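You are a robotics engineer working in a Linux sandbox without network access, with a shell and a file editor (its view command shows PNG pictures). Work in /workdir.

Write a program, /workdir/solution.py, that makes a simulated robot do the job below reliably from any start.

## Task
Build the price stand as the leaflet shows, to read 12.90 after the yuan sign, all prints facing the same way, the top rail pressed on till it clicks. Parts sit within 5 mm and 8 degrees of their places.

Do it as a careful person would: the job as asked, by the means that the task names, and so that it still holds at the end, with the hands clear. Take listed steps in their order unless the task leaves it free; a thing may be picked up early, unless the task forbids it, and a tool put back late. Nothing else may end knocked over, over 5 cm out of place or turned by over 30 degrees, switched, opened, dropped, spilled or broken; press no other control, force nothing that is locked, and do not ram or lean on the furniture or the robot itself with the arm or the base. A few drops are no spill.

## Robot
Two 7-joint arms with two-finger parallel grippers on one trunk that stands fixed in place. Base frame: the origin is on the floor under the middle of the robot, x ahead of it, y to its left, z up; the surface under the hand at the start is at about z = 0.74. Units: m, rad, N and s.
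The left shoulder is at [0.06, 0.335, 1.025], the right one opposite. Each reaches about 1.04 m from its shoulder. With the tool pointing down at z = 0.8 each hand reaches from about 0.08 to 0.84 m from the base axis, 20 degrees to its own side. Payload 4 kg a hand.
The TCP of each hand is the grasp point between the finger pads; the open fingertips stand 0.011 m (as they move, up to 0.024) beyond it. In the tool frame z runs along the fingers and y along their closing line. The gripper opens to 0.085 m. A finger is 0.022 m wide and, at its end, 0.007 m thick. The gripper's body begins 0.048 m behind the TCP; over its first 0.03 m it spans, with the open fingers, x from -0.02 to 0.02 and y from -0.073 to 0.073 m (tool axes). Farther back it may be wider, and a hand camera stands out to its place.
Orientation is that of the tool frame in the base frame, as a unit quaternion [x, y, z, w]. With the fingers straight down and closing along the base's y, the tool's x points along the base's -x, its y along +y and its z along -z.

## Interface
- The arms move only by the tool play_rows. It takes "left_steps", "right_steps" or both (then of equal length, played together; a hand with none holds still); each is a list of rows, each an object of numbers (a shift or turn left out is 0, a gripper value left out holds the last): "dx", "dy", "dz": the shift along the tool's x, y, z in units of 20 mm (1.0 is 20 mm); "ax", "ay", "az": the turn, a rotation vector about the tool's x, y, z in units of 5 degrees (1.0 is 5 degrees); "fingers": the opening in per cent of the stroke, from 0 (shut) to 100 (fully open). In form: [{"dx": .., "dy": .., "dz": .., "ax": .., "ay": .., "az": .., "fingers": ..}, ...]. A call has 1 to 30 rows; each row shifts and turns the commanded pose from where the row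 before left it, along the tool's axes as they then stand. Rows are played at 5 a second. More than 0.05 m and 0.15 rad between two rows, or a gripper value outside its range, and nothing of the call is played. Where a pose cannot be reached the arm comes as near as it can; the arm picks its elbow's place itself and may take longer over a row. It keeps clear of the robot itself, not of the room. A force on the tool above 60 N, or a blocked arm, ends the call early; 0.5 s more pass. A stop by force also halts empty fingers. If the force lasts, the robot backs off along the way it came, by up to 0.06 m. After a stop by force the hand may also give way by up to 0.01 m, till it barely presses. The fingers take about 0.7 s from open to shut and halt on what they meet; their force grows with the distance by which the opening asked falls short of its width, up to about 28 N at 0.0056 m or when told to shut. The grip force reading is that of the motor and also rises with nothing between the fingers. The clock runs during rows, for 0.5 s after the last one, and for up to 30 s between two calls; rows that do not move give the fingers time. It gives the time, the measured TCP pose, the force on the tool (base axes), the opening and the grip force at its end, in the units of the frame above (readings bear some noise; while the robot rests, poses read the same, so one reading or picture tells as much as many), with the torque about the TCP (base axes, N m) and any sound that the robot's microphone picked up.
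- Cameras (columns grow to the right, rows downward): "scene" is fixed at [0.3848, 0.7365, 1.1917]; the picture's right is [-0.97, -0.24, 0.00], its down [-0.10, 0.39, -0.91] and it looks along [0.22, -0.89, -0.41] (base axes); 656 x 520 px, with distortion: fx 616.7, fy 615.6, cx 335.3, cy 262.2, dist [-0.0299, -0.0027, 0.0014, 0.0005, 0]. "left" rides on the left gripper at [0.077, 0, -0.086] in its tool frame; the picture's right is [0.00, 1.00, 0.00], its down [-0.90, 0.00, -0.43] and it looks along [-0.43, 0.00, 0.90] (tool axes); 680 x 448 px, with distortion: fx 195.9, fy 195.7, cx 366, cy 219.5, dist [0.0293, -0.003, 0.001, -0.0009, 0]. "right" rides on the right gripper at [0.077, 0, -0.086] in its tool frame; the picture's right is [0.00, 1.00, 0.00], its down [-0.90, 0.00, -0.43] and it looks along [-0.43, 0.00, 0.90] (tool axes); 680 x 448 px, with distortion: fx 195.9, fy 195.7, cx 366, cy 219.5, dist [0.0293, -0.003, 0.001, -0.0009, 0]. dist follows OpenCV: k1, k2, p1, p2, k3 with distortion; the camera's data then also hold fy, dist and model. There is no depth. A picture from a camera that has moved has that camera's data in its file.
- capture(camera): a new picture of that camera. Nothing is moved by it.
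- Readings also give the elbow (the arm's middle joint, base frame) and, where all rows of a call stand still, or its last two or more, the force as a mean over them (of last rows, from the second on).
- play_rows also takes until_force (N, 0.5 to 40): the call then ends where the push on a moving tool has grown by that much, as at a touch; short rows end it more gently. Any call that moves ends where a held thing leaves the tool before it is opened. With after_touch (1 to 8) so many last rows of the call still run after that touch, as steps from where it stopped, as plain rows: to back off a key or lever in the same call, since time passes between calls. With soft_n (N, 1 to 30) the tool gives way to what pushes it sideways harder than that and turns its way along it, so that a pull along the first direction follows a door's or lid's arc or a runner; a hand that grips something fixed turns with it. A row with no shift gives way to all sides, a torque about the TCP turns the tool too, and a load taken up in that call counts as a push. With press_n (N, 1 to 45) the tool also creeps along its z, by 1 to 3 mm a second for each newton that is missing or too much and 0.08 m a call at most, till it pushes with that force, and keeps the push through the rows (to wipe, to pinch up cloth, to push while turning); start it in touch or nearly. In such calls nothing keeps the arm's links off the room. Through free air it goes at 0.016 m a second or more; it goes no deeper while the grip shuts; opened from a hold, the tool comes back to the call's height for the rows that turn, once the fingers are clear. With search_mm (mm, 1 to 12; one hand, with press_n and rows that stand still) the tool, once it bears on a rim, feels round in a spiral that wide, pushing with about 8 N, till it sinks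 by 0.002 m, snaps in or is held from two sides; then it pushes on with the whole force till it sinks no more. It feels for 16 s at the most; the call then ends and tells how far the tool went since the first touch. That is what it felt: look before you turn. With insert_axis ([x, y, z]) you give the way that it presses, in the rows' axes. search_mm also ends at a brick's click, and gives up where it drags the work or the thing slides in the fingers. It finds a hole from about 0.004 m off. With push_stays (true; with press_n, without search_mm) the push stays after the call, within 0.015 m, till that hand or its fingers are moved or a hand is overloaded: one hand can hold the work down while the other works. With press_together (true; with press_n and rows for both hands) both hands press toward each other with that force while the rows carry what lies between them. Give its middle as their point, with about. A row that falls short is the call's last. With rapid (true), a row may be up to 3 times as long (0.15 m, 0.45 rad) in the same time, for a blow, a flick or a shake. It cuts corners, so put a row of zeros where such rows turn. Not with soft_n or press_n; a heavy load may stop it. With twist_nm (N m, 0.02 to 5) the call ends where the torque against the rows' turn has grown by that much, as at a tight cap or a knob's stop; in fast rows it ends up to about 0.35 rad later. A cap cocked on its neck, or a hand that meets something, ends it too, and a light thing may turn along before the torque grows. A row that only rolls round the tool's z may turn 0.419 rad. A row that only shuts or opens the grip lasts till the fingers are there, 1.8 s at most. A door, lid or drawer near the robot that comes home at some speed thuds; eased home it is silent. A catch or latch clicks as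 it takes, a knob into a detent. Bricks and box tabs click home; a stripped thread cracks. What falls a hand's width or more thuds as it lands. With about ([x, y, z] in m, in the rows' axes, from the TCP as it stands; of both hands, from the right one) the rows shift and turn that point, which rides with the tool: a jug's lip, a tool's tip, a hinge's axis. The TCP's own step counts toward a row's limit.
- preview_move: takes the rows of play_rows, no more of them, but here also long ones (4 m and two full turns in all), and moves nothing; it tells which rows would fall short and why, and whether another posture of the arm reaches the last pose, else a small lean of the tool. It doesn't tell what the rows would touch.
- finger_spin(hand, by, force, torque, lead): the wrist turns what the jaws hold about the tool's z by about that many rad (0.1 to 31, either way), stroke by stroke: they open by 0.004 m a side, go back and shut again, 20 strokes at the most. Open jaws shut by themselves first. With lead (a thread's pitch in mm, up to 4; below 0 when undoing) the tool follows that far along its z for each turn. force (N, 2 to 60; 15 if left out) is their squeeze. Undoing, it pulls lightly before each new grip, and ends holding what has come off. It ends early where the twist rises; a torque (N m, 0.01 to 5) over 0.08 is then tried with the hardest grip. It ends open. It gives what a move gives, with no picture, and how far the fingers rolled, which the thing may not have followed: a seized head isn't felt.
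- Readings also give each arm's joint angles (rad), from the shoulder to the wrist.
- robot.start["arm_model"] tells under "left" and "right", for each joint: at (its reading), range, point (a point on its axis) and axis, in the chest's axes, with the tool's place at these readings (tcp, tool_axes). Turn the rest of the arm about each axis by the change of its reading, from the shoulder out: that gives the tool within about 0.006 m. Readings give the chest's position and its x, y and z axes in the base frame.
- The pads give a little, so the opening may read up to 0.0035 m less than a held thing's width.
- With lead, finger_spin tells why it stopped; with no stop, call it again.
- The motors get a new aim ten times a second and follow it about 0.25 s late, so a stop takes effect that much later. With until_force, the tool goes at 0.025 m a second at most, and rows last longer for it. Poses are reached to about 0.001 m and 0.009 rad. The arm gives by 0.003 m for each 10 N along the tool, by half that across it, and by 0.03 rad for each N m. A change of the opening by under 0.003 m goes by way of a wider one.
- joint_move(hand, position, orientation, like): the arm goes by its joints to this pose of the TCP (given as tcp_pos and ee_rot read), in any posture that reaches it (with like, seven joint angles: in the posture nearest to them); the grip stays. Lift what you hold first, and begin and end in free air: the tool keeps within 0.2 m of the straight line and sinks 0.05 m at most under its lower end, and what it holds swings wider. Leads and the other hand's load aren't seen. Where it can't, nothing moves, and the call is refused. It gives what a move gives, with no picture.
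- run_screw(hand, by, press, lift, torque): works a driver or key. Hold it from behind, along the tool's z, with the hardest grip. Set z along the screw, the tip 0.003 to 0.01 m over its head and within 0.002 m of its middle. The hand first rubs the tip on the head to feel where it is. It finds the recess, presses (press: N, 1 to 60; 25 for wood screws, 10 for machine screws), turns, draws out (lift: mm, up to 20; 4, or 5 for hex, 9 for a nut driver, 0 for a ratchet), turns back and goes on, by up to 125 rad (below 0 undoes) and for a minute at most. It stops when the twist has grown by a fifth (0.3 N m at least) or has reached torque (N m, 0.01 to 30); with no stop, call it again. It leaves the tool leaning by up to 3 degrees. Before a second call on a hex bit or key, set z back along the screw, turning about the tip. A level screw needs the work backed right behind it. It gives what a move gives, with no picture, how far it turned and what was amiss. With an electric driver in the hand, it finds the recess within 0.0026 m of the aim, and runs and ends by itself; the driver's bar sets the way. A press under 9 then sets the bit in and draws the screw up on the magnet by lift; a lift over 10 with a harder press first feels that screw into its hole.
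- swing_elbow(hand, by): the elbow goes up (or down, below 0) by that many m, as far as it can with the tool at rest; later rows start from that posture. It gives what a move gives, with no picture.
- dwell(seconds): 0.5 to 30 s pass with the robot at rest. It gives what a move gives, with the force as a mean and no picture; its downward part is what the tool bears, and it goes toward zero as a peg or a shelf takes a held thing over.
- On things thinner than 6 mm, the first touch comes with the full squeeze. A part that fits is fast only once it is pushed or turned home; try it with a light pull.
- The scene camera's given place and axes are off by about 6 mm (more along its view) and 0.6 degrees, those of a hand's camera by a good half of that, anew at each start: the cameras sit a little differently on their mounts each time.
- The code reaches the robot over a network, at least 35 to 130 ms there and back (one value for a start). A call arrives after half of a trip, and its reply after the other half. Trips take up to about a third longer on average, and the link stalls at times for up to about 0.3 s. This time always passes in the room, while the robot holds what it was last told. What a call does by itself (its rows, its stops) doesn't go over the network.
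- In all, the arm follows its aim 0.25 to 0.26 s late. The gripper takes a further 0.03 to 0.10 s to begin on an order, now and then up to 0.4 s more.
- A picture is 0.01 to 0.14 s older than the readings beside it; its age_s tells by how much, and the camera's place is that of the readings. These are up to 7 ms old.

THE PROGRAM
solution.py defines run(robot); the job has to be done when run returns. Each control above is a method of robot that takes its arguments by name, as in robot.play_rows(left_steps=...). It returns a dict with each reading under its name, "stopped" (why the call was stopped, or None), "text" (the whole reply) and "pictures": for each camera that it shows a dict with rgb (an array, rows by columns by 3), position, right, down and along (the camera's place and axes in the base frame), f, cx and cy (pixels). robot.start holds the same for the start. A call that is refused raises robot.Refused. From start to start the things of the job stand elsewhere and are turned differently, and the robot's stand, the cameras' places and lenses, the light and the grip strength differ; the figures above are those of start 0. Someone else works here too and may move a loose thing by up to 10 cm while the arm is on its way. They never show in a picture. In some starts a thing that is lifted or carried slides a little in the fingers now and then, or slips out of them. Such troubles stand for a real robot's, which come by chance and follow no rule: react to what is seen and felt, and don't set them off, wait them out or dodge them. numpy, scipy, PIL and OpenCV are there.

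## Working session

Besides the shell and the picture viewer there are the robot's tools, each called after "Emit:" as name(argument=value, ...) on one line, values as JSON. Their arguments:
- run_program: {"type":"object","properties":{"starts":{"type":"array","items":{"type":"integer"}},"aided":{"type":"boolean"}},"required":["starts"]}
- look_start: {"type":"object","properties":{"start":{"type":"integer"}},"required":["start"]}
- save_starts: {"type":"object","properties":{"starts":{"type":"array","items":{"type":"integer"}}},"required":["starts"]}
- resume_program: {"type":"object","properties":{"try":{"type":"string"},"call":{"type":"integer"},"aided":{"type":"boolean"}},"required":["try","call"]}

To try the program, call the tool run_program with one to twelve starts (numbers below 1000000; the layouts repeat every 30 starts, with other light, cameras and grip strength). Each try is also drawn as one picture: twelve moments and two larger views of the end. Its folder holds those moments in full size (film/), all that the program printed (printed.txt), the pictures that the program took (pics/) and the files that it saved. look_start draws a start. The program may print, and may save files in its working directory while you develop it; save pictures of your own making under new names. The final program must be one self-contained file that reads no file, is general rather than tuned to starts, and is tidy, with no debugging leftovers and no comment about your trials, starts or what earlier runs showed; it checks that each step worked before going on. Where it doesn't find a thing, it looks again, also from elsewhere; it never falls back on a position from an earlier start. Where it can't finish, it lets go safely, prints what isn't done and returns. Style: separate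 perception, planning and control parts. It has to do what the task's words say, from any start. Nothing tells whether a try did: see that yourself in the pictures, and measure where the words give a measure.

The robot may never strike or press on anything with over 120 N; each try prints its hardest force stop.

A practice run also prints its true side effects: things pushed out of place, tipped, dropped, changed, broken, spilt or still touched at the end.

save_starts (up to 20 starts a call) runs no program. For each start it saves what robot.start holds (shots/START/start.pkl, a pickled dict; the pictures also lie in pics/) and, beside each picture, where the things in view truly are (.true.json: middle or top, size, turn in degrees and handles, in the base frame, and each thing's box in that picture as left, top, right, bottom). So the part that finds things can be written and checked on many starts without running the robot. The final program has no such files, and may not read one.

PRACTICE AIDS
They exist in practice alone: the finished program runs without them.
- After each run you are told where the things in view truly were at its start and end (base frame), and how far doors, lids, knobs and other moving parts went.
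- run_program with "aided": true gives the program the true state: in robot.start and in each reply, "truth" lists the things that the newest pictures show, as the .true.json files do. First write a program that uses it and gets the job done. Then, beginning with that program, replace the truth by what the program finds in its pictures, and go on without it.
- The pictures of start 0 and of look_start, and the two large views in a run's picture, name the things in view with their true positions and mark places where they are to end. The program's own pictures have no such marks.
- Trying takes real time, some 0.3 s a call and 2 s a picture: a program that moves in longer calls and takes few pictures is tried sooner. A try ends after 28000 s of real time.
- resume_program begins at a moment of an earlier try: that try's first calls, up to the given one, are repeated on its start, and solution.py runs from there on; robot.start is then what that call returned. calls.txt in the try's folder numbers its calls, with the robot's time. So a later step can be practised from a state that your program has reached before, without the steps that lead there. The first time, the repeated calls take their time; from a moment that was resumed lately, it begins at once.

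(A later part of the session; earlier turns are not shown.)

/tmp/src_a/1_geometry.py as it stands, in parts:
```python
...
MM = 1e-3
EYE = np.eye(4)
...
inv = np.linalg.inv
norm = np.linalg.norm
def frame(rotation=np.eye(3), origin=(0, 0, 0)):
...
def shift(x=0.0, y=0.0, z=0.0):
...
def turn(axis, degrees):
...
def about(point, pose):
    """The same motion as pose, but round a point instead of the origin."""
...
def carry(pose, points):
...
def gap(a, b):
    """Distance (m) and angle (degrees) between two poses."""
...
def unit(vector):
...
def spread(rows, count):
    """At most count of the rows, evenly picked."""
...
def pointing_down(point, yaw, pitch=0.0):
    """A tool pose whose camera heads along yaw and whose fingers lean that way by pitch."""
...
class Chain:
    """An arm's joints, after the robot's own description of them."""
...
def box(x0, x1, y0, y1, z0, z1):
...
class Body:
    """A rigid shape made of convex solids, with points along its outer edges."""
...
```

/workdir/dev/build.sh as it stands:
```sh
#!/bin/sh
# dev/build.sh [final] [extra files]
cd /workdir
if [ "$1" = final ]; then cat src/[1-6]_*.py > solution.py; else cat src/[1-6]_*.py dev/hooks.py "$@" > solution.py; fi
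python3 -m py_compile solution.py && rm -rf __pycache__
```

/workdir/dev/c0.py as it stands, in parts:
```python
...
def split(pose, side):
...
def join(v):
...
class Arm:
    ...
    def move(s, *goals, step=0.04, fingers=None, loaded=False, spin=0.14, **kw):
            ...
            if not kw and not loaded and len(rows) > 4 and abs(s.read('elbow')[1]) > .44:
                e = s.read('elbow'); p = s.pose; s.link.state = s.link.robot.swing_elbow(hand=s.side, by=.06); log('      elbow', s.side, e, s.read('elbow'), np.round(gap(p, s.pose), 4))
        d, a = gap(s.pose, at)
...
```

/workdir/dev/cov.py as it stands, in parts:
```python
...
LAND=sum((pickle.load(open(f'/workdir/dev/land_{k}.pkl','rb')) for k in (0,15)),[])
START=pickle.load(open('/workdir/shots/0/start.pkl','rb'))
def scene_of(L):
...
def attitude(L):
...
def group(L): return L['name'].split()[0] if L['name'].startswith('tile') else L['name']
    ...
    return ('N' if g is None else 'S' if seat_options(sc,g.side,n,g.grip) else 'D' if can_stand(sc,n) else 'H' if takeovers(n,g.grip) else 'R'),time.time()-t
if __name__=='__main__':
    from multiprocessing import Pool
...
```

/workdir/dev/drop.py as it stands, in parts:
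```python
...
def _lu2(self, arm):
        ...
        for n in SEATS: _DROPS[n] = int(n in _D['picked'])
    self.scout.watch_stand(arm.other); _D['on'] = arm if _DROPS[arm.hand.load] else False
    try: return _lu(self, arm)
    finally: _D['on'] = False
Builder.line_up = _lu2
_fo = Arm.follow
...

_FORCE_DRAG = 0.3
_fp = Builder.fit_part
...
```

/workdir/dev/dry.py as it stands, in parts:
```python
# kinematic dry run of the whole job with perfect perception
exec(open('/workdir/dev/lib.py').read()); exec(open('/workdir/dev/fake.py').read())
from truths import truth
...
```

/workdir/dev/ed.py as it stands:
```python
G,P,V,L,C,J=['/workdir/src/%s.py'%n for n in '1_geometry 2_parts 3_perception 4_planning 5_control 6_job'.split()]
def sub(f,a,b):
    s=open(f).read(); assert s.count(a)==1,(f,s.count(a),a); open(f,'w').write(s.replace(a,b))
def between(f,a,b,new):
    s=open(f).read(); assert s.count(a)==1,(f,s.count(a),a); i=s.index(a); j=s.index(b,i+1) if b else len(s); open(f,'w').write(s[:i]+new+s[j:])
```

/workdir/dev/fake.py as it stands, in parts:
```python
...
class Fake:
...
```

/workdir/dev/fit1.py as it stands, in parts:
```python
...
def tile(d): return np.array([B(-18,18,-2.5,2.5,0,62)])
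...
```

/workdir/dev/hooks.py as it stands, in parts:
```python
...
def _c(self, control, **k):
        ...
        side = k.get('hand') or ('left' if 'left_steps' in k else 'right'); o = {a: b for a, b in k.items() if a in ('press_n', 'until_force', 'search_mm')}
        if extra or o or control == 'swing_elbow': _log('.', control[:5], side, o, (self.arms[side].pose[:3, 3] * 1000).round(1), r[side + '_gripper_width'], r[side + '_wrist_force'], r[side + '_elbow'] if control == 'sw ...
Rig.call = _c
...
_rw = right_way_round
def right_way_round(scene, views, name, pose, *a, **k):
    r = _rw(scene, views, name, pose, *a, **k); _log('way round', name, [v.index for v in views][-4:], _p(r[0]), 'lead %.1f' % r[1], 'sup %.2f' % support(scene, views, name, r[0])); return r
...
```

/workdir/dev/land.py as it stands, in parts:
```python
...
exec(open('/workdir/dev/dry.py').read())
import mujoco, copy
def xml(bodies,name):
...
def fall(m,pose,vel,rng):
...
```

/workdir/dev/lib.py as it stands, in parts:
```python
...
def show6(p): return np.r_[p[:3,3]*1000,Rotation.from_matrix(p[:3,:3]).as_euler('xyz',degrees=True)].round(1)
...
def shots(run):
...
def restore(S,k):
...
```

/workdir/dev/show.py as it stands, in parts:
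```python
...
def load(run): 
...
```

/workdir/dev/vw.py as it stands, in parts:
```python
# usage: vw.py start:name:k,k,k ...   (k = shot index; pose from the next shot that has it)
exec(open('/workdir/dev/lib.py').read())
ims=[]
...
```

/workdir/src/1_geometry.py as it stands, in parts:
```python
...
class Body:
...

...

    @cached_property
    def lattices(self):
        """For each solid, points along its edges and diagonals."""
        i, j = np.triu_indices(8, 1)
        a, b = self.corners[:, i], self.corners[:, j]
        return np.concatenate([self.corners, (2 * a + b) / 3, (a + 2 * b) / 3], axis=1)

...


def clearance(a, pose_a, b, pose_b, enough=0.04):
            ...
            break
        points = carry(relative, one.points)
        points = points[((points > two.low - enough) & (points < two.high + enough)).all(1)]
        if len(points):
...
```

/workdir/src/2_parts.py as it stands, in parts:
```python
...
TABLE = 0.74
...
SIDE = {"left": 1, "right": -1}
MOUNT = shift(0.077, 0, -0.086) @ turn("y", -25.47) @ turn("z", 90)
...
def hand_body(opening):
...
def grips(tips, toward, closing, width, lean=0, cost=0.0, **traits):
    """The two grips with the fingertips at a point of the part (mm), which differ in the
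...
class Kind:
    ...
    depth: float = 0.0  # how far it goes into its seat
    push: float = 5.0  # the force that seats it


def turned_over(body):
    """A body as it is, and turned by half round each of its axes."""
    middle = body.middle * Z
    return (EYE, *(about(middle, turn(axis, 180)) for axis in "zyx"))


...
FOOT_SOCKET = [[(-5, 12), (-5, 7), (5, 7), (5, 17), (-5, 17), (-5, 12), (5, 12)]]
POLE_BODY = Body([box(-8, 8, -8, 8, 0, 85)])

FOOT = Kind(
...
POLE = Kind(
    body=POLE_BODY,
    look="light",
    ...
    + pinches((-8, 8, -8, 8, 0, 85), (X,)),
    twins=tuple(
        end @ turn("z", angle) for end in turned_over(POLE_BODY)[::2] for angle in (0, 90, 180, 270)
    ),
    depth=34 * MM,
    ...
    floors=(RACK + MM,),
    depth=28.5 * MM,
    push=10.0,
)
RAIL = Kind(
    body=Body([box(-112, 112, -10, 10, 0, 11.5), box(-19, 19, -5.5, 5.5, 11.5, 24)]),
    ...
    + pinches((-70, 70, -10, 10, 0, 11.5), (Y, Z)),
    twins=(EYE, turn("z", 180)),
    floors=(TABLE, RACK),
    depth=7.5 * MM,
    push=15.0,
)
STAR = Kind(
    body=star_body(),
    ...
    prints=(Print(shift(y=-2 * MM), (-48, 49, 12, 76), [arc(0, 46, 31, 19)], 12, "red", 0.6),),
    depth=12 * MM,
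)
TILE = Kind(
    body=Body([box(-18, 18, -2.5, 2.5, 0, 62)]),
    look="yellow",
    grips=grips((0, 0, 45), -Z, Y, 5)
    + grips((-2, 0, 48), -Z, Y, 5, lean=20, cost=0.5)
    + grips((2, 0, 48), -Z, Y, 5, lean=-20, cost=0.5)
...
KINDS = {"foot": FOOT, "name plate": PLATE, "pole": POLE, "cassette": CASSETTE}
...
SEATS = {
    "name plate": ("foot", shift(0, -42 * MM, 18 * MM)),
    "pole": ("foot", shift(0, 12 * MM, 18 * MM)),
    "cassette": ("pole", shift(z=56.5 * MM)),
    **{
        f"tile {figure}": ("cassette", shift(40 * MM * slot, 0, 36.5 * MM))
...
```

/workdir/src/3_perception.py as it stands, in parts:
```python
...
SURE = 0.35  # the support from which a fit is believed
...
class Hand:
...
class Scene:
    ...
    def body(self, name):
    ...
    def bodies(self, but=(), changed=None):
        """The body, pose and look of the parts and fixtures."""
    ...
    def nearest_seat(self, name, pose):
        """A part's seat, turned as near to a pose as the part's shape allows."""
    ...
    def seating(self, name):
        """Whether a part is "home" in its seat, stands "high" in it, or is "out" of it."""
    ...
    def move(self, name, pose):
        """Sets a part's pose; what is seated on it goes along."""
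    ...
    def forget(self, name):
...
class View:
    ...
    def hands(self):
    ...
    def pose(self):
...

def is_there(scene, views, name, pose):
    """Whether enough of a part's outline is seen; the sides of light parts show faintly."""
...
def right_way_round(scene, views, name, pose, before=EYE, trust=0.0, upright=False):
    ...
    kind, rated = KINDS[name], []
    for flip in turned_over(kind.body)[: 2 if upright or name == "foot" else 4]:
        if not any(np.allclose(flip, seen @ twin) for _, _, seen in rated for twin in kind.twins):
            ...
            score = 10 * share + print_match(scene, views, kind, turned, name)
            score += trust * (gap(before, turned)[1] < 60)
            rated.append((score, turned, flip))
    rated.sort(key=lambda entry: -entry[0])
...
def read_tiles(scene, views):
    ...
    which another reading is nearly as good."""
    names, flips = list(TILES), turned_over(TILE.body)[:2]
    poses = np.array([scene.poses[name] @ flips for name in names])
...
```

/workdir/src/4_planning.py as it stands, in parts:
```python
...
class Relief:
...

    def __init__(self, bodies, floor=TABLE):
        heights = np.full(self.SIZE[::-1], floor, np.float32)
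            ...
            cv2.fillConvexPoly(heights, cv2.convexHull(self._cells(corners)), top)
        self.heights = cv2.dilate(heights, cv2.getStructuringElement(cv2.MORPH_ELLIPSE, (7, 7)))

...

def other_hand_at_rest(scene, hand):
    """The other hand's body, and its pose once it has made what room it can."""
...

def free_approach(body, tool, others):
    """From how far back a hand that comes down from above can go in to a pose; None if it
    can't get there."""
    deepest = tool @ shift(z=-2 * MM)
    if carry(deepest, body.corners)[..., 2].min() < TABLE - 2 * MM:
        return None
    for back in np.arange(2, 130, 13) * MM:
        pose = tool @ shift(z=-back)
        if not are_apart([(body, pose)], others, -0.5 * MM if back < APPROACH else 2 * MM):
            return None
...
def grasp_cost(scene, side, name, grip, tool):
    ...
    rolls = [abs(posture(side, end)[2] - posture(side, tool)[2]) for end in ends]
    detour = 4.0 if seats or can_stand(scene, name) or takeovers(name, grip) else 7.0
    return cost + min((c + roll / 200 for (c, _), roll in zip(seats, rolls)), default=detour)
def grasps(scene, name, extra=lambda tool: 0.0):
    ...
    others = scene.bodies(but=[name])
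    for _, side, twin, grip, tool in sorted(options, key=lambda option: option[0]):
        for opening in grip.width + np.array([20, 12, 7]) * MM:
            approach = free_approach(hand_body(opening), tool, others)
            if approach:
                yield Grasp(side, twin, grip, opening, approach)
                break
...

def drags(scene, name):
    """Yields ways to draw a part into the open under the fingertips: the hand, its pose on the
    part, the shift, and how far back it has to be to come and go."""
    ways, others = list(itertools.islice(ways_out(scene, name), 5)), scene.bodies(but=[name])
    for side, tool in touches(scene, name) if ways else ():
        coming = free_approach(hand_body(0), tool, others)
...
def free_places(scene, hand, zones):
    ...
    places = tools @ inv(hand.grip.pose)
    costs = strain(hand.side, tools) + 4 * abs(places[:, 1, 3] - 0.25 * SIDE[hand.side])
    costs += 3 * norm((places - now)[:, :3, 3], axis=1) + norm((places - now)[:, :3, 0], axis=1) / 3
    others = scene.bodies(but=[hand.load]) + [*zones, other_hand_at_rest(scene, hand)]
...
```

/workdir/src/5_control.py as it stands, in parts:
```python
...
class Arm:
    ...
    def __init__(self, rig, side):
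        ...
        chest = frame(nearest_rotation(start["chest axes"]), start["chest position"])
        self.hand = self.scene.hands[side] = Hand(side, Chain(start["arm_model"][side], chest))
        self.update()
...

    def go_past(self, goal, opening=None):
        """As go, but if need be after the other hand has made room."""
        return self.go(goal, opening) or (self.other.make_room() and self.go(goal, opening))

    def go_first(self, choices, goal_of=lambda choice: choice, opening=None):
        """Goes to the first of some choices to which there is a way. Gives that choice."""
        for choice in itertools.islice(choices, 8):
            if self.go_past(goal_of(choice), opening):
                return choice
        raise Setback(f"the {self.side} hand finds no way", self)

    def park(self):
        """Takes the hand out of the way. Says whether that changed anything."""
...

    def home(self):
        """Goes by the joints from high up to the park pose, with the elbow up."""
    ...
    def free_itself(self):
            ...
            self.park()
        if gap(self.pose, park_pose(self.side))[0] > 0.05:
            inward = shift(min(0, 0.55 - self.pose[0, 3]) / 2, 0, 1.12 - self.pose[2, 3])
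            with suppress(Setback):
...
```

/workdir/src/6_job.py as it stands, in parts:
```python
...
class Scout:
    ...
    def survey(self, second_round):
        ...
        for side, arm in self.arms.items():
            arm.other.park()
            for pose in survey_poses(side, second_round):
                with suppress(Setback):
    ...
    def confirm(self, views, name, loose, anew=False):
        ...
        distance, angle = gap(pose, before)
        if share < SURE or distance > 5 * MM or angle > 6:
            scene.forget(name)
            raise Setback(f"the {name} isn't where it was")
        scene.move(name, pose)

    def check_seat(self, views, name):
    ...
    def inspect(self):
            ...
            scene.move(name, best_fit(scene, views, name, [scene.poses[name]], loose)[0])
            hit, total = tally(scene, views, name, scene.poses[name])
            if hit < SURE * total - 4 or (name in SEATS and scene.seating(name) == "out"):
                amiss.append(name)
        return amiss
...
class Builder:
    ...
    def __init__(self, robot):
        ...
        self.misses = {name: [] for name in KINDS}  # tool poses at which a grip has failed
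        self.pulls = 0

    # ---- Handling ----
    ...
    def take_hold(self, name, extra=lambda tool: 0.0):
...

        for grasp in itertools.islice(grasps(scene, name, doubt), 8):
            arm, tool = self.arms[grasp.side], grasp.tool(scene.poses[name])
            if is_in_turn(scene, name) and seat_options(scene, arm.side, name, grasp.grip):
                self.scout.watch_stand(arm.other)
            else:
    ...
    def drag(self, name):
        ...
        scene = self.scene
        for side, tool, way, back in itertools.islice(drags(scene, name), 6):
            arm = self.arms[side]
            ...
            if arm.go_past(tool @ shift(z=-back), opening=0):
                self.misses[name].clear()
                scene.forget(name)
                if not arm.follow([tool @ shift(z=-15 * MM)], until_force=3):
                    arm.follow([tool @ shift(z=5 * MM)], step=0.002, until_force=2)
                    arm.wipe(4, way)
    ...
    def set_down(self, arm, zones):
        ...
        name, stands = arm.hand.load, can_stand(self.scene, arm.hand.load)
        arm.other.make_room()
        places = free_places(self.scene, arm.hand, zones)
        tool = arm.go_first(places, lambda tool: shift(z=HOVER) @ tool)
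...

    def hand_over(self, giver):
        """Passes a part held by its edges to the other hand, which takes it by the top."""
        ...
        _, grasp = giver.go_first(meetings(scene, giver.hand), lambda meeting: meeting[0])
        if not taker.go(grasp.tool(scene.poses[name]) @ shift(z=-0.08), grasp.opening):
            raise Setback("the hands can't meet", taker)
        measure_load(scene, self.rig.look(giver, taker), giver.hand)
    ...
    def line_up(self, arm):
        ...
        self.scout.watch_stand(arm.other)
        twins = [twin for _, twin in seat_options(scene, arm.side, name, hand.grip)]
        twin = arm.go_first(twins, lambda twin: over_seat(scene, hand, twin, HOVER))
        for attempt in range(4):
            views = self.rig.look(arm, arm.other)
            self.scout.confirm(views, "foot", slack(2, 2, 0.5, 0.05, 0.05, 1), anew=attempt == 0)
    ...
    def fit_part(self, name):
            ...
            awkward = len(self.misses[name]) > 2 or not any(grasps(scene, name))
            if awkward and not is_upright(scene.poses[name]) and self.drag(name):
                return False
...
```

View /workdir/v/a.png

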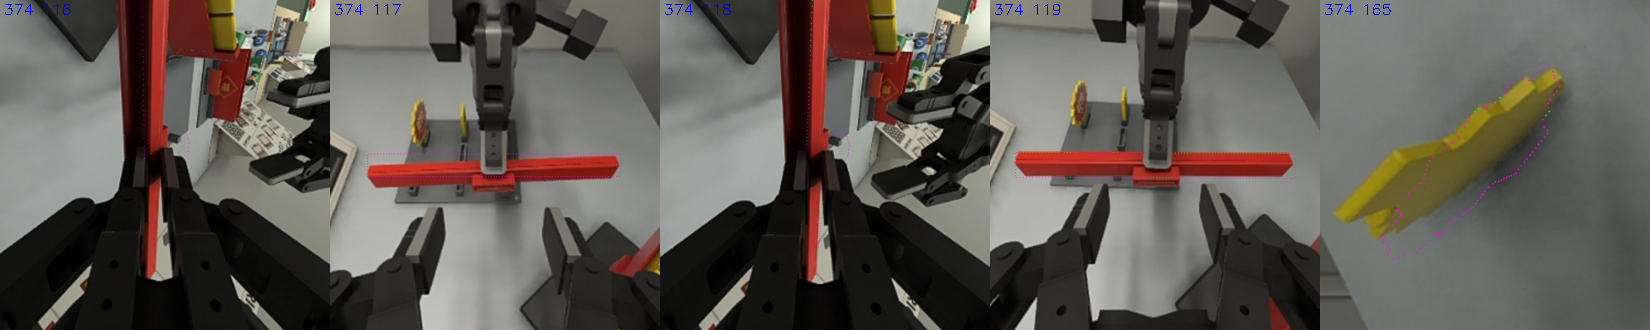

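```bash
cd /workdir; for s in 380 383; do grep -E "way round|drag|press_n': 4" runs/022_start$s/log.txt | grep -B1 -A3 drag | sed -E 's/ +/ /g' | cut -c1-130; done; sed -n '/DROP tile 2/,/DROP tile 9/p' runs/022_start365/log.txt | grep -E "way round|close_on|set_down" | sed -E 's/ +/ /g' | cut -c1-150; grep -E "way round pole" runs/022_start383/log.txt | sed -E 's/ +/ /g' | cut -c1-130
```

```text
 146.5 way round name plate [18, 19, 20] (464.1 210.7 751.3|91.9 -6.7 -170.2) lead 0.0 sup 0.71
 146.5 drag name plate
 164.3 . play_ left {'press_n': 4} [460.7 228.6 778.5] 0.0001 [-0.5, 1.0, 3.9] []
 168.5 . play_ left {'press_n': 4} [448. 297.1 777.8] 0.0001 [0.4, -0.7, 3.7] []
 193.6 way round name plate [24, 25, 26] (446.7 306.0 750.0|86.4 6.6 1.7) lead 0.0 sup 0.73
 379.0 way round pole [50, 51, 52] (582.9 110.4 748.0|69.3 88.7 -16.7) lead inf sup 0.72
 379.0 drag pole
 395.7 . play_ left {'press_n': 4} [588.7 65.9 781.2] 0.0 [-2.1, -0.2, 4.7] []
 399.9 . play_ left {'press_n': 4} [658.1 67.2 781.4] 0.0 [-2.1, -0.1, 4.4] []
 424.4 way round pole [56, 57, 58] (583.7 297.0 762.7|-0.8 -0.3 -2.8) lead inf sup 0.30
--
 702.3 way round tile 2 [107, 108, 109] (607.9 -182.2 754.2|-83.9 -15.4 -77.9) lead 5.0 sup 0.70
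 702.3 drag tile 2
 922.2 way round top rail [141, 142, 143] (425.6 76.6 741.0|-0.9 0.1 -163.1) lead 3.0 sup 0.94
1009.2 way round top rail [147, 148, 149] (425.9 76.0 740.8|2.0 0.0 -163.2) lead 3.4 sup 0.88
1095.7 way round top rail [153, 154, 155] (425.9 75.9 740.9|-2.0 -0.0 16.8) lead 3.4 sup 0.88
 415.4 way round tile 2 [68, 69, 70] (472.1 -172.3 744.7|86.3 -3.5 52.3) lead 1.9 sup 0.78
 430.5 close_on right tile 2 grasp(right w36 o56 (0.0 23.6 27.9|180.0 -70.0 -90.0))
 441.2 set_down right 
 477.1 way round tile 2 [75, 76, 77] (368.1 -322.3 743.0|89.9 -0.7 52.4) lead 1.0 sup 0.80
 500.0 close_on right tile 2 grasp(right w62 o82 (6.9 20.8 31.0|90.0 0.0 -20.0))
 508.2 set_down right 
 550.5 way round tile 2 [82, 83, 84] (342.5 -343.6 744.3|89.8 -1.3 22.4) lead 0.7 sup 0.69
 560.9 close_on right tile 2 grasp(right w36 o56 (0.0 23.6 27.9|180.0 70.0 90.0))
 584.3 close_on left tile 2 grasp(left w5 o21 (6.3 0.0 70.8|180.0 -20.0 180.0))
 640.2 close_on right tile 9 grasp(right w5 o25 (0.0 0.0 69.3|180.0 0.0 0.0))
 43.6 way round pole [6, 7, 8, 9] (606.8 170.4 745.5|-0.1 -0.1 -178.8) lead inf sup 0.58
 104.7 way round pole [14, 15, 16, 17] (607.3 169.9 746.2|-0.8 -0.3 89.7) lead inf sup 0.61
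 379.0 way round pole [50, 51, 52] (582.9 110.4 748.0|69.3 88.7 -16.7) lead inf sup 0.72
 424.4 way round pole [56, 57, 58] (583.7 297.0 762.7|-0.8 -0.3 -2.8) lead inf sup 0.30
 435.6 way round pole [59, 60, 61] (703.9 382.2 766.7|-90.3 -8.5 -89.6) lead inf sup 0.23
 495.1 way round pole [72, 73, 74] (649.2 111.6 747.3|-89.4 86.1 -176.3) lead inf sup 0.75
```

```bash
cd /workdir; cat > /tmp/e.py <<'E'
exec(open('/workdir/dev/ed.py').read())
sub(G,'''        points = carry(relative, one.points)
''','''        points = carry(relative, one.skin)
''')
sub(G,'''    @cached_property
    def lattices''','''    @cached_property
    def skin(self):
        return np.r_[self.points, self.corners.reshape(-1, 3)]

    @cached_property
    def lattices''')
# turning over about the main mass
sub(P,'''    push: float = 5.0  # the force that seats it


def turned_over(body):
    """A body as it is, and turned by half round each of its axes."""
    middle = body.middle * Z
    return (EYE, *(about(middle, turn(axis, 180)) for axis in "zyx"))
''','''    push: float = 5.0  # the force that seats it
    waist: float = None  # the height of the middle of its bulk, if not that of the whole


def turned_over(height):
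    """No turn, and the half turns round each axis through the point at some height."""
    return (EYE, *(about(height * Z, turn(axis, 180)) for axis in "zyx"))
''')
sub(P,'''POLE_BODY = Body([box(-8, 8, -8, 8, 0, 85)])
''','')
sub(P,'body=POLE_BODY,','body=Body([box(-8, 8, -8, 8, 0, 85)]),')
sub(P,'''    twins=tuple(
        end @ turn("z", angle) for end in turned_over(POLE_BODY)[::2] for angle in (0, 90, 180, 270)
    ),''','''    twins=tuple(end @ turn("z", 90 * k) for end in turned_over(42.5 * MM)[::2] for k in range(4)),''')
sub(P,'''    depth=28.5 * MM,
    push=10.0,
''','''    depth=28.5 * MM,
    push=10.0,
    waist=54 * MM,
''')
sub(P,'''    push=15.0,
''','''    push=15.0,
    waist=5.75 * MM,
''')
sub(P,'''    depth=12 * MM,
''','''    depth=12 * MM,
    waist=46 * MM,
''')
sub(V,'turned_over(kind.body)[: 2','turned_over(kind.waist or kind.body.middle[2])[: 2')
sub(V,'turned_over(TILE.body)[:2]','(EYE, turn("z", 180))')
sub(V,'''            score += trust * (gap(before, turned)[1] < 60)
''','''            score += trust * (gap(before, turned)[1] < 60) - sunk(kind.body, turned) / (2 * MM)
''')
sub(V,'''def right_way_round(''','''def sunk(body, pose):
    """How much deeper a body would be in the table than an error of sight explains."""
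    return max(0.0, TABLE - 3 * MM - carry(pose, body.corners)[..., 2].min())


def right_way_round(''')
sub(V,'''def is_there(''','''def is_gone(scene, views, name, pose):
    """Whether too little of the outline that should be in sight is seen."""
    hit, total = tally(scene, views, name, pose)
    return hit < (0.15 if KINDS[name].look == "light" else SURE) * total - 3


def is_there(''')
sub(J,'''        if share < SURE or distance > 5 * MM or angle > 6:
            scene.forget(name)
            raise Setback(f"the {name} isn't where it was")
        scene.move(name, pose)
''','''        if share < SURE and name in scene.seated[1:] and not is_gone(scene, views, name, before):
            return
        if share < SURE or distance > 5 * MM or angle > 6:
            scene.forget(name)
            raise Setback(f"the {name} isn't where it was")
        scene.move(name, pose)
''')
sub(J,'''            hit, total = tally(scene, views, name, scene.poses[name])
            if hit < SURE * total - 4 or (name in SEATS and scene.seating(name) == "out"):
''','''            gone = is_gone(scene, views, name, scene.poses[name])
            if gone or (name in SEATS and scene.seating(name) == "out"):
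''')
between(L,'def free_approach(','    for back in np.arange','''def free_approach(body, tool, others):
    """From how far back a hand that comes down from above can go in to a pose; None if it
    can't get there."""
    if carry(tool, body.corners)[..., 2].min() < TABLE - 1.5 * MM:
        return None
''')
sub(L,'''    for back in np.arange(2, 130, 13) * MM:''','''    for back in np.arange(1.5, 130, 13) * MM:''')
sub(L,'''-0.5 * MM if back < APPROACH else 2 * MM''','''0 if back < APPROACH else 2 * MM''')
sub(L,'''    for _, side, twin, grip, tool in sorted(options, key=lambda option: option[0]):
        for opening in''','''    for _, side, twin, grip, tool in sorted(options, key=lambda option: option[0]):
        shut = [(hand_body(grip.width + 2 * MM), tool @ shift(z=-1.5 * MM))]
        if not (grip.seats or are_apart(shut, [scene.body(name), *others], 0)):
            continue
        for opening in''')
sub(L,'''takeovers(name, grip) else 7.0''','''takeovers(name, grip) else 10.0''')
sub(L,'''    costs = strain(hand.side, tools) + 4 * abs(places[:, 1, 3] - 0.25 * SIDE[hand.side])
''','''    costs = strain(hand.side, tools) + 6 * norm(places[:, :2, 3] - (0.47, 0.25 * SIDE[hand.side]), axis=1)
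''')
sub(J,'''            if awkward and not is_upright(scene.poses[name]) and self.drag(name):''','''            if awkward and self.drag(name):''')
sub(J,'''                self.misses[name].clear()
                scene.forget(name)
''','''                self.misses[name].clear()
                scene.move(name, shift(*way) @ scene.poses[name])
                scene.forget(name)
''')
sub('/workdir/dev/hooks.py',"'elbow'), ","'elbow'), ") if 0 else None
sub('/workdir/dev/hooks.py',"if extra or o or control == 'swing_elbow':","if extra or o or control == 'swing_elbow' or k.get(side + '_steps') == [{'fingers': 0.0}]:")
E
python3 /tmp/e.py; cat > dev/t29.py <<'E'
# grasps / drags for a logged scene: start name shot
exec(open('/workdir/dev/lib.py').read())
START=pickle.load(open('/workdir/shots/0/start.pkl','rb'))
for a in sys.argv[1:]:
    st,n,k=a.split(':'); n=n.replace('_',' '); S=shots(st); sc=restore(S,int(k))
    for h in SIDE: sc.hands[h]=Hand(h,Chain(START['arm_model'][h],shift(z=1.0247)),None,park_pose(h),0.)
    g=next(grasps(sc,n),None); d=next(drags(sc,n),None)
    print(a,show6(sc.poses[n]),'grasp',g and (g.side,g.grip.width,lean_of(g.tool(sc.poses[n])).round(),g.approach),'ways',len(list(ways_out(sc,n))),'drag',d and (d[0],lean_of(d[1]).round(),d[2].round(3)))
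    free=[(g,t) for t in KINDS[n].twins for g in KINDS[n].grips if lean_of(sc.poses[n]@t@g.pose)<75 and free_approach(hand_body(g.width+.007),sc.poses[n]@t@g.pose,sc.bodies(but=[n]))]
    for g,t in free[:6]:
        T=sc.poses[n]@t@g.pose; print('   free',g.width,'lean %.0f'%lean_of(T),[np.round(posture(s,T),2) for s in SIDE],[strain(s,T).round(1) for s in SIDE])
E
OMP_NUM_THREADS=1 python3 dev/t29.py 361:tile_1:81 383:top_rail:149 368:name_plate:29 368:name_plate:56
```

```text
361:tile_1:81 [482.   -8.2 758.9   1.3  -0.1 -30.1] grasp ('left', np.float64(0.036000000000000004), np.float64(51.0), np.float64(0.0405)) ways 11 drag ('left', np.float64(20.0), array([ 0.066, -0.024,  0.   ]))
   free 0.036000000000000004 lean 71 [array([   0.68,  106.06, -137.5 ]), array([   0.29,  -86.11, -163.8 ])] [np.float64(0.3), np.float64(inf)]
   free 0.036000000000000004 lean 51 [array([   0.64,   88.94, -137.31]), array([  0.3 , -50.41, 179.11])] [np.float64(0.1), np.float64(inf)]
   free 0.036000000000000004 lean 51 [array([ 0.64, 88.94, 42.69]), array([  0.3 , -50.41,  -0.89])] [np.float64(0.0), np.float64(inf)]
   free 0.036000000000000004 lean 71 [array([   0.68,  106.38, -137.09]), array([   0.29,  -85.26, -164.66])] [np.float64(0.4), np.float64(inf)]
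   free 0.036000000000000004 lean 71 [array([  0.68, 106.38,  42.91]), array([  0.29, -85.26,  15.34])] [np.float64(0.2), np.float64(inf)]
   free 0.036000000000000004 lean 51 [array([   0.64,   89.68, -136.69]), array([  0.3 , -48.96, 177.37])] [np.float64(0.1), np.float64(inf)]
383:top_rail:149 [ 426.1   75.8  741.3    0.7    0.  -163.2] grasp ('right', 0.038, np.float64(26.0), np.float64(0.0405)) ways 19 drag ('left', np.float64(0.0), array([-0.035,  0.061,  0.   ]))
   free 0.038 lean 26 [array([  0.35,  20.1 , 138.26]), array([   0.64,   76.67, -140.1 ])] [np.float64(inf), np.float64(0.2)]
   free 0.038 lean 26 [array([  0.35,  20.1 , -41.74]), array([ 0.64, 76.67, 39.9 ])] [np.float64(inf), np.float64(0.0)]
   free 0.038 lean 46 [array([   0.3 ,  -46.58, -177.1 ]), array([   0.7 ,  103.53, -140.49])] [np.float64(inf), np.float64(0.5)]
   free 0.038 lean 46 [array([  0.3 , -46.58,   2.9 ]), array([  0.7 , 103.53,  39.51])] [np.float64(inf), np.float64(0.3)]
   free 0.02 lean 50 [array([   0.36,   50.35, -177.29]), array([  0.34, -50.81, 178.96])] [np.float64(inf), np.float64(inf)]
   free 0.02 lean 40 [array([   0.35,   40.65, -167.96]), array([   0.35,  -36.13, -167.3 ])] [np.float64(inf), np.float64(inf)]
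368:name_plate:29 [423.3  14.9 773.6 110.8   0.4 106.4] grasp None ways 5 drag ('left', np.float64(0.0), array([ 0.012, -0.069,  0.   ]))
368:name_plate:56 [459.5  30.  762.7  76.8  -1.4 -79.1] grasp ('left', np.float64(0.036000000000000004), np.float64(13.0), np.float64(0.0405)) ways 7 drag ('left', np.float64(0.0), array([-0.035,  0.061,  0.   ]))
   free 0.036000000000000004 lean 13 [array([ 0.51, 51.52, 59.57]), array([   0.63,   70.38, -120.69])] [np.float64(0.0), np.float64(0.0)]
   free 0.036000000000000004 lean 13 [array([   0.51,   51.52, -120.43]), array([ 0.63, 70.38, 59.31])] [np.float64(0.0), np.float64(0.0)]
   free 0.036000000000000004 lean 25 [array([ 0.44, 39.71, 94.68]), array([   0.69,   93.88, -130.31])] [np.float64(0.1), np.float64(0.1)]
   free 0.036000000000000004 lean 25 [array([  0.44,  39.71, -85.32]), array([ 0.69, 93.88, 49.69])] [np.float64(0.1), np.float64(0.0)]
   free 0.036000000000000004 lean 23 [array([ 0.58, 72.8 , 43.  ]), array([  0.57,  55.36, -99.03])] [np.float64(0.0), np.float64(0.0)]
   free 0.036000000000000004 lean 23 [array([   0.58,   72.8 , -137.  ]), array([ 0.57, 55.36, 80.97])] [np.float64(0.1), np.float64(0.0)]
```

```bash
cd /workdir; grep -A9 "take_hold  top rail" runs/022_start383/log.txt | sed -n '12,22p' | sed -E 's/ +/ /g' | cut -c1-130;  grep -m1 -B8 "no free grip" runs/022_start361/log.txt | sed -E 's/ +/ /g' | cut -c1-130; cat > dev/t30.py <<'E'
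exec(open('/workdir/dev/lib.py').read()); exec(open('/workdir/dev/fake.py').read())
def setup(poses,seated,fixtures):
    b=Builder(Fake()); sc=b.scene; sc.poses=dict(poses); sc.seated=list(seated); sc.fixtures=dict(fixtures)
    for a in b.arms.values(): a.home()
    return b
if __name__=='__main__':
  for a in sys.argv[1:]:
    st,n,k=a.split(':'); n=n.replace('_',' '); S=shots(st); s0=restore(S,int(k)); b=setup(s0.poses,s0.seated,s0.fixtures); sc=b.scene
    for g in itertools.islice(grasps(sc,n),4):
        goal=g.tool(sc.poses[n])@shift(z=-g.approach); h=replace(sc.hands[g.side],opening=g.opening)
        print(g.side,(coordinates(goal)*[1000,1000,1000,57.3,57.3,57.3]).round(),route(sc,h,goal) is not None,'relief z',Relief(sc.bodies()).lowest(h,goal[None]).round(3),'up strain',strain(g.side,[shift(z=z)@goal for z in (0,.05,.1,.15,.2)]).round(1),posture(g.side,shift(z=.12)@goal))
E
OMP_NUM_THREADS=1 python3 dev/t30.py 361:tile_1:81 383:top_rail:149
```

```text
 922.2 take_hold top rail
 929.2 go left [ 383. 162. 912. -30. 0. -150.] j67 [47. 4.] ey 0.323
 929.2 NO WAY right [418. 100. 816. -23. -7. -73.]
 936.1 go left [ 360. 370. 1000. 0. -0. 90.] j67 [64. 98.] ey 0.3351
 936.1 NO WAY right [418. 100. 816. -23. -7. -73.]
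 943.1 go left [ 383. 162. 912. -30. 0. -150.] j67 [47. 2.] ey 0.3251
 943.1 NO WAY right [418. 100. 816. -23. -7. 107.]
 949.9 go left [ 360. 370. 1000. 0. -0. 90.] j67 [64. 98.] ey 0.3345
 949.9 NO WAY right [418. 100. 816. -23. -7. 107.]
 957.5 go left [ 383. 162. 912. -30. 0. -150.] j67 [48. 3.] ey 0.3212
--
 537.4 take_hold tile 1
 543.1 go right [ 360. -370. 1000. -0. -0. -90.] j67 [64. 98.] ey -0.3397
 543.1 NO WAY left [459. -45. 857. 35. -21. 59.]
 543.1 NO WAY left [ 459. -45. 857. 35. -21. -121.]
 543.1 NO WAY left [453. -56. 841. 43. -26. 59.]
 543.1 NO WAY left [ 453. -56. 841. 43. -26. -121.]
 543.1 NO WAY left [453. -56. 852. 43. -26. 59.]
 543.1 NO WAY left [ 453. -56. 852. 43. -26. -121.]
 543.1 SETBACK there is no free grip on the tile 1
left [454. -56. 840.  44. -26.  60.] False relief z [0.827] up strain [0.  0.  0.  0.3 1.1] (np.float64(0.6716689971027457), np.float64(104.53745122524872), np.float64(53.49369129256605))
left [ 454.  -56.  840.   44.  -26. -120.] False relief z [0.827] up strain [0.1 0.  0.1 0.3 1.1] (np.float64(0.6716689971027457), np.float64(104.53745122524872), np.float64(-126.50630870743396))
left [454. -57. 851.  44. -26.  60.] False relief z [0.827] up strain [0.  0.  0.1 0.4 inf] (np.float64(0.6739911524008595), np.float64(105.63973820329902), np.float64(54.468369192664376))
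left [ 454.  -57.  851.   44.  -26. -120.] False relief z [0.827] up strain [0.1 0.  0.1 0.4 inf] (np.float64(0.6739911524008595), np.float64(105.63973820329902), np.float64(-125.53163080733563))
right [418. 101. 815. -25.  -7. -73.] False relief z [0.797] up strain [0.  0.  0.  0.  0.8] (np.float64(0.6758220317311149), np.float64(97.21063905452682), np.float64(45.73013258187734))
right [418. 101. 815. -25.  -7. 107.] False relief z [0.795] up strain [0.2 0.1 0.1 0.1 0.8] (np.float64(0.6758220317311149), np.float64(97.21063905452682), np.float64(-134.26986741812266))
right [413. 118. 806. -44. -13. -73.] False relief z [0.775] up strain [inf inf inf inf inf] (np.float64(0.73482405912255), np.float64(129.06046562410722), np.float64(55.69860256839205))
right [413. 118. 806. -44. -13. 107.] False relief z [0.777] up strain [inf inf inf inf inf] (np.float64(0.73482405912255), np.float64(129.06046562410722), np.float64(-124.30139743160794))
```

```bash
cd /workdir; cat > /tmp/e.py <<'E'
exec(open('/workdir/dev/ed.py').read())
sub(L,'''def other_hand_at_rest(''','''def raised_pose(side):
    """Where a hand leaves room for the other arm to reach across."""
    return pointing_down((0.7, 0.38 * SIDE[side], 1.24), 20 * SIDE[side], 45)


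def other_hand_at_rest(''')
between(C,'    def go_past(','    def go_first(','''    def go_past(self, goal, opening=None):
        """As go, but if need be after the other hand has made room."""
        if self.go(goal, opening):
            return True
        for make_room in () if self.other.hand.load else (self.other.park, self.other.raise_up):
            if make_room() and self.go(goal, opening):
                return True
        return False

''')
between(C,'    def park(','    def home(','''    def is_at(self, pose):
        return gap(self.pose, pose)[0] < 0.02

    def park(self):
        """Takes the hand out of the way. Says whether that changed anything."""
        away = self.is_at(park_pose(self.side)) or self.is_at(raised_pose(self.side))
        return not away and self.go(park_pose(self.side))

    def raise_up(self):
        return not self.is_at(raised_pose(self.side)) and self.go(raised_pose(self.side))

''')
sub(C,'''        if gap(self.pose, park_pose(self.side))[0] > 0.05:
''','''        if not self.is_at(park_pose(self.side)):
''')
sub(J,'''        arm.other.make_room()
''','''        arm.other.park()
''')
sub(J,'''        for grasp in itertools.islice(grasps(scene, name, doubt), 8):
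            arm, tool = self.arms[grasp.side], grasp.tool(scene.poses[name])
            if is_in_turn(scene, name) and seat_options(scene, arm.side, name, grasp.grip):
''','''        for number, grasp in zip(range(8), grasps(scene, name, doubt)):
            arm, tool = self.arms[grasp.side], grasp.tool(scene.poses[name])
            seats = is_in_turn(scene, name) and seat_options(scene, arm.side, name, grasp.grip)
            if seats and number == 0:
''')
sub(J,'''        self.scout.watch_stand(arm.other)
        twins = [twin for _, twin in seat_options(scene, arm.side, name, hand.grip)]
        twin = arm.go_first(twins, lambda twin: over_seat(scene, hand, twin, HOVER))
''','''        twins = [twin for _, twin in seat_options(scene, arm.side, name, hand.grip)]
        twin = arm.go_first(twins, lambda twin: over_seat(scene, hand, twin, HOVER))
        self.scout.watch_stand(arm.other)
''')
E
python3 /tmp/e.py; python3 - <<'E'
s=open('/workdir/dev/land.py').read()
open('/workdir/dev/phys.py','w').write(s[s.index('import mujoco'):s.index('OUT=[]')])
E
cat > dev/rec.py <<'E'
# whole recovery, offline: fake robot, perfect perception, own settling model
import sys; _a=sys.argv; sys.argv=['x']; __name__='rec'
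for f in ('cov','t30','phys'): exec(open(f'/workdir/dev/{f}.py').read().replace("exec(open('/workdir/dev/lib.py').read())","0" if f!='cov' else "exec(open('/workdir/dev/lib.py').read())"))
LOG=[]
def ini(s,r,st=None): LOG.append('!'+r.replace('the ','')[:32]); Exception.__init__(s,r); s.stuck=st
Setback.__init__=ini
measure_load=lambda *a,**k:1
def recover(i,verbose=False):
    L=LAND[i]; n=L['name']; s0=scene_of(L); b=setup(s0.poses,s0.seated,s0.fixtures); sc=b.scene; rob=b.rig.robot; LOG.clear(); rng=np.random.default_rng(i)
    if sc.seating(n)!='out': return True,[]
    b.rig.look=lambda *a:[type('V',(),{'pose':x.pose@MOUNT}) for x in a]
    b.scout.confirm=b.scout.check_seat=lambda *a,**k:None
    def fa(name):
        p=sc.lost[name]; m=mujoco.MjModel.from_xml_string(xml(sc.bodies(),name)); sc.move(name,fall(m,shift(z=MM)@p,np.zeros(3),type('R',(),{'normal':lambda s,size:np.zeros(3)})()))
        V=b.scout.look_round(sc.middle(name),0.14+.7*KINDS[name].body.radius,3,but=[name]); len(V)<3 and LOG.append('V%d'%len(V))
    b.scout.find_again=fa; sc.forget(n)
    for m in ('drag','set_down','hand_over','insert'):
        def w(*a,f=getattr(b,m),m=m): LOG.append(m[0]); return f(*a)
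        setattr(b,m,w)
    for a in b.arms.values():
        def close(nn,g,a=a): rob.held=lambda h:g.grip.width; LOG.append('%s%d/%d'%(a.side[0],g.grip.width*1000,lean_of(g.tool(sc.poses[nn])))); Arm.close_on(a,nn,g)
        a.close_on=close
        def press(f,r,a=a,**k):
            if a.hand.load:
                d=sc.poses[a.hand.load][2,3]-sc.nearest_seat(a.hand.load,sc.poses[a.hand.load])[2,3]; a.follow([shift(z=-d)@a.pose],.005); b.rig.heard_click=True
        a.press=press
    b.pulls=9
    try: b.do_step(n); ok=True
    except Setback: ok=False
    return ok,list(LOG)
def job(i):
    try: return (i,*recover(i))
    except Exception:
        import traceback; return i,False,[traceback.format_exc()[-300:]]
if len(_a)>1:
    import multiprocessing as mp
    sys.modules['rec']=sys.modules['__main__']
    I=eval(_a[1]); T=defaultdict(Counter); t=time.time()
    with mp.Pool(2) as p: R=p.map(job,I,2)
    for i,ok,log in R:
        T[group(LAND[i])]['ok' if ok else 'FAIL']+=1
        if not ok or len(log)>9 or len(I)<15: print(i,LAND[i]['name'],attitude(LAND[i]),ok,' '.join(k+('*%d'%c if c>1 else '') for k,c in ((k,len(list(g))) for k,g in itertools.groupby(log)))[:170])
    print({k:dict(v) for k,v in T.items()},'%.0f s'%(time.time()-t))
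E
OMP_NUM_THREADS=1 timeout 570 python3 dev/rec.py "range(0,900,7)"
```

```text
7 cassette +y~ False l49/13 h !hands can't meet h !hands can't meet h !hands can't meet h !hands can't meet s !left hand finds no way s !left hand finds no way s !left hand finds no way s !le
70 cassette -y~ False l50/16 h !hands can't meet h !hands can't meet h !hands can't meet h !hands can't meet s !left hand finds no way s !left hand finds no way s !left hand finds no way s !le
161 tile yuan -y False l62/0 s !left hand finds no way s !left hand finds no way s !left hand finds no way s !left hand finds no way s !left hand finds no way !tile yuan: left hand finds no wa
287 tile 2 -y! False l62/30 s !left hand finds no way s !left hand finds no way s !left hand finds no way s !left hand finds no way s !left hand finds no way !tile 2: left hand finds no way
357 star +y! False d !there is no free grip on star d !there is no free grip on star d !there is no free grip on star d !there is no free grip on star d !there is no free grip on star !star
448 star +y~ True d !there is no free grip on star d !there is no free grip on star d !there is no free grip on star d r30/11 h l4/45 i
518 cassette -y! True l50/25 h !hands can't meet h !hands can't meet h !hands can't meet h !hands can't meet s l50/5 h r3/44 i
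630 name plate -y False l36/0 s !left hand finds no way s !left hand finds no way s !left hand finds no way s !left hand finds no way s !left hand finds no way !name plate: left hand finds no w
672 tile 1 +y! False d l36/34 s !left hand finds no way s !left hand finds no way s !left hand finds no way s !left hand finds no way s !left hand finds no way !tile 1: left hand finds no way
784 name plate -y False d !there is no free grip on name pl d !there is no free grip on name pl d !there is no free grip on name pl d !there is no free grip on name pl d !there is no free grip o
847 cassette -y~ False l50/3 h !hands can't meet h !hands can't meet h !hands can't meet h !hands can't meet s !left hand finds no way s !left hand finds no way s !left hand finds no way s !lef
{'name plate': {'ok': 13, 'FAIL': 2}, 'cassette': {'FAIL': 3, 'ok': 10}, 'tile': {'ok': 62, 'FAIL': 3}, 'star': {'ok': 12, 'FAIL': 1}, 'pole': {'ok': 12}, 'top rail': {'ok': 11}} 439 s
```

```bash
cd /workdir; cat > dev/t31.py <<'E'
import sys; sys.argv=['x']
exec(open('/workdir/dev/rec.py').read())
_r=route
def route(scene,hand,goal):
    r=_r(scene,hand,goal)
    if r is None and len([l for l in LOG if l[0]=='!'])<1:
        o=scene.hands[other_side(hand.side)]
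        print(' no route',hand.side,(coordinates(goal)*[1000,1000,1000,57.3,57.3,57.3]).round(),'relief',Relief(scene.bodies(but=[hand.load])).lowest(hand,goal[None]).round(3),'room',round(room(hand_bodies(hand,goal),hand_bodies(o,o.pose)),3),'up',round(room(hand_bodies(hand,shift(z=.05)@goal),hand_bodies(o,o.pose)),3),strain(hand.side,goal).round(1))
    return r
_fp=free_places
def free_places(scene,hand,zones):
    r=list(itertools.islice(_fp(scene,hand,zones),8))
    if len([l for l in LOG if l[0]=='!'])<1: print(' places',len(r),'rail',scene.poses['top rail'][:2,3].round(2),'foot',scene.poses['foot'][:2,3].round(2))
    return iter(r)
for i in (7,161,630): print(i); recover(i)
E
OMP_NUM_THREADS=1 python3 dev/t31.py 2>&1 | cut -c1-170 | head -30
```

```text
7
 no route right [620. 132. 935.  45.   0. 180.] relief [0.875] room 0.015 up 0.04 0.0
161
 places 0 rail [0.64 0.21] foot [ 0.46 -0.03]
630
 places 0 rail [0.64 0.26] foot [ 0.43 -0.03]
```

```bash
cd /workdir; cat > /tmp/e.py <<'E'
exec(open('/workdir/dev/ed.py').read())
sub(L,'''    def __init__(self, bodies, floor=TABLE):''','''    def __init__(self, bodies, floor=TABLE, margin=15 * MM):''')
sub(L,'''        self.heights = cv2.dilate(heights, cv2.getStructuringElement(cv2.MORPH_ELLIPSE, (7, 7)))''','''        disc = cv2.getStructuringElement(cv2.MORPH_ELLIPSE, [2 * round(margin / self.CELL) + 1] * 2)
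        self.heights = cv2.dilate(heights, disc)''')
between(L,'def free_places(',None,'''def laying_poses(scene, hand):
    """Poses over the origin at which a hand lays its load on the table, and their costs. A part
    that can stand stays level; another may tip over."""
    now = scene.poses[hand.load]
    up = now[:3, abs(now[2, :3]).argmax()]
    level = frame(Rotation.align_vectors(Z, up * np.sign(up[2]))[0].as_matrix() @ hand.pose[:3, :3])
    tools = [(turn("z", yaw) @ level, 0.0) for yaw in range(0, 360, 30) if lean_of(level) < 47]
    if not can_stand(scene, hand.load):
        tools += [(tool, 1.5) for tool in attitudes((0, 20))[::2]]
    for tool, cost in tools:
        low = min(carry(pose, body.corners)[..., 2].min() for body, pose in hand_bodies(hand, tool))
        yield shift(z=TABLE - low) @ tool, cost + gap(tool, hand.pose)[1] / 150


def free_places(scene, hand, zones):
    """Yields poses at which a hand puts its load on the open table, the handiest first."""
    kind, stands = KINDS[hand.load], can_stand(scene, hand.load)
    spots = itertools.product(np.arange(0.33, 0.7, 0.02), np.arange(-0.4, 0.45, 0.02))
    shifts = np.array([shift(*spot) for spot in spots])
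    laid, costs = map(np.array, zip(*laying_poses(scene, hand)))
    tools, costs = (shifts[:, None] @ laid).reshape(-1, 4, 4), np.tile(costs, len(shifts))
    places = tools @ inv(hand.grip.pose)
    costs += strain(hand.side, tools) + 2 * norm((tools - hand.pose)[:, :3, 3], axis=1)
    costs += 5 * norm(places[:, :2, 3] - (0.47, 0.25 * SIDE[hand.side]), axis=1)
    others = scene.bodies(but=[hand.load]) + [*zones, other_hand_at_rest(scene, hand)]
    covered = spread(kind.body.points, 40) @ places[:, :3, :3].transpose(0, 2, 1)
    for margin, price in ((0.02, np.inf), (0.035, 2), (0.05, 1)):
        heights = Relief(others, margin=margin).under(covered + places[:, None, :3, 3])
        costs[heights.max(1) > TABLE + MM] += price
    for k in np.argsort(costs)[: np.isfinite(costs).sum()]:
        poses = [tools[k], places[k] @ kind.grips[0].pose][: 1 + stands]
        if are_apart([(hand_body(0.06), pose) for pose in poses], others, 0.02):
            yield tools[k]
''')
sub(J,'''        if not taker.go(grasp.tool(scene.poses[name]) @ shift(z=-0.08), grasp.opening):
''','''        waits = [grasp.tool(scene.poses[name]) @ shift(z=-back) for back in (0.08, 0.1, 0.12)]
        if not any(taker.go(wait, grasp.opening) for wait in waits):
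''')
E
python3 /tmp/e.py; export OMP_NUM_THREADS=1; timeout 570 python3 dev/rec.py "[7,70,161,287,518,630,672,847]+list(range(3,900,11))"
```

```text
135 tile 1 -y! False d !there is no free grip on tile 1 d !there is no free grip on tile 1 d !there is no free grip on tile 1 d*3 !there is no free grip on tile 1 d !there is no free grip on 
784 name plate -y False d !there is no free grip on name pl d !there is no free grip on name pl d !there is no free grip on name pl d !there is no free grip on name pl d !there is no free grip o
{'cassette': {'ok': 13}, 'tile': {'ok': 45, 'FAIL': 1}, 'name plate': {'ok': 8, 'FAIL': 1}, 'pole': {'ok': 6}, 'top rail': {'ok': 8}, 'star': {'ok': 8}} 187 s
```

```bash
cd /workdir; cat > /tmp/e.py <<'E'
exec(open('/workdir/dev/ed.py').read())
sub(L,'''def drags(scene, name):
    """Yields ways to draw a part into the open under the fingertips: the hand, its pose on the
    part, the shift, and how far back it has to be to come and go."""
    ways, others = list(itertools.islice(ways_out(scene, name), 5)), scene.bodies(but=[name])
''','''def drags(scene, name, tried):
    """Yields ways to draw a part into the open under the fingertips, unlike the shifts that have
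    been tried: the hand, its pose on the part, the shift, and how far back it comes and goes."""
    ways = sorted(ways_out(scene, name), key=lambda way: sum(unit(way) @ t > 0.8 for t in tried))
    ways, others = ways[:5], scene.bodies(but=[name])
''')
sub(J,'''itertools.islice(drags(scene, name), 6):''','''itertools.islice(drags(scene, name, self.dragged[name]), 6):''')
sub(J,'''                self.misses[name].clear()
                scene.move(''','''                self.misses[name].clear()
                self.dragged[name].append(unit(way))
                scene.move(''')
sub(J,'''        self.pulls = 0
''','''        self.dragged = {name: [] for name in KINDS}  # directions in which a part was drawn
        self.pulls = 0
''')
E
python3 /tmp/e.py; sed -i 's/_FORCE_DRAG = 0.3/_FORCE_DRAG = 0.1/' dev/drop.py; sh dev/build.sh dev/drop.py; OMP_NUM_THREADS=1 python3 dev/rec.py "[19,94,784]"
```

```text
19 tile 9 +y True d r62/31 s r36/0 h l5/58 i
94 name plate +y! True d l36/0 h r4/45 i
784 name plate -y False d !there is no free grip on name pl d !there is no free grip on name pl d !there is no free grip on name pl d !there is no free grip on name pl d !there is no free grip o
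{'tile': {'ok': 1}, 'name plate': {'ok': 1, 'FAIL': 1}} 27 s
```

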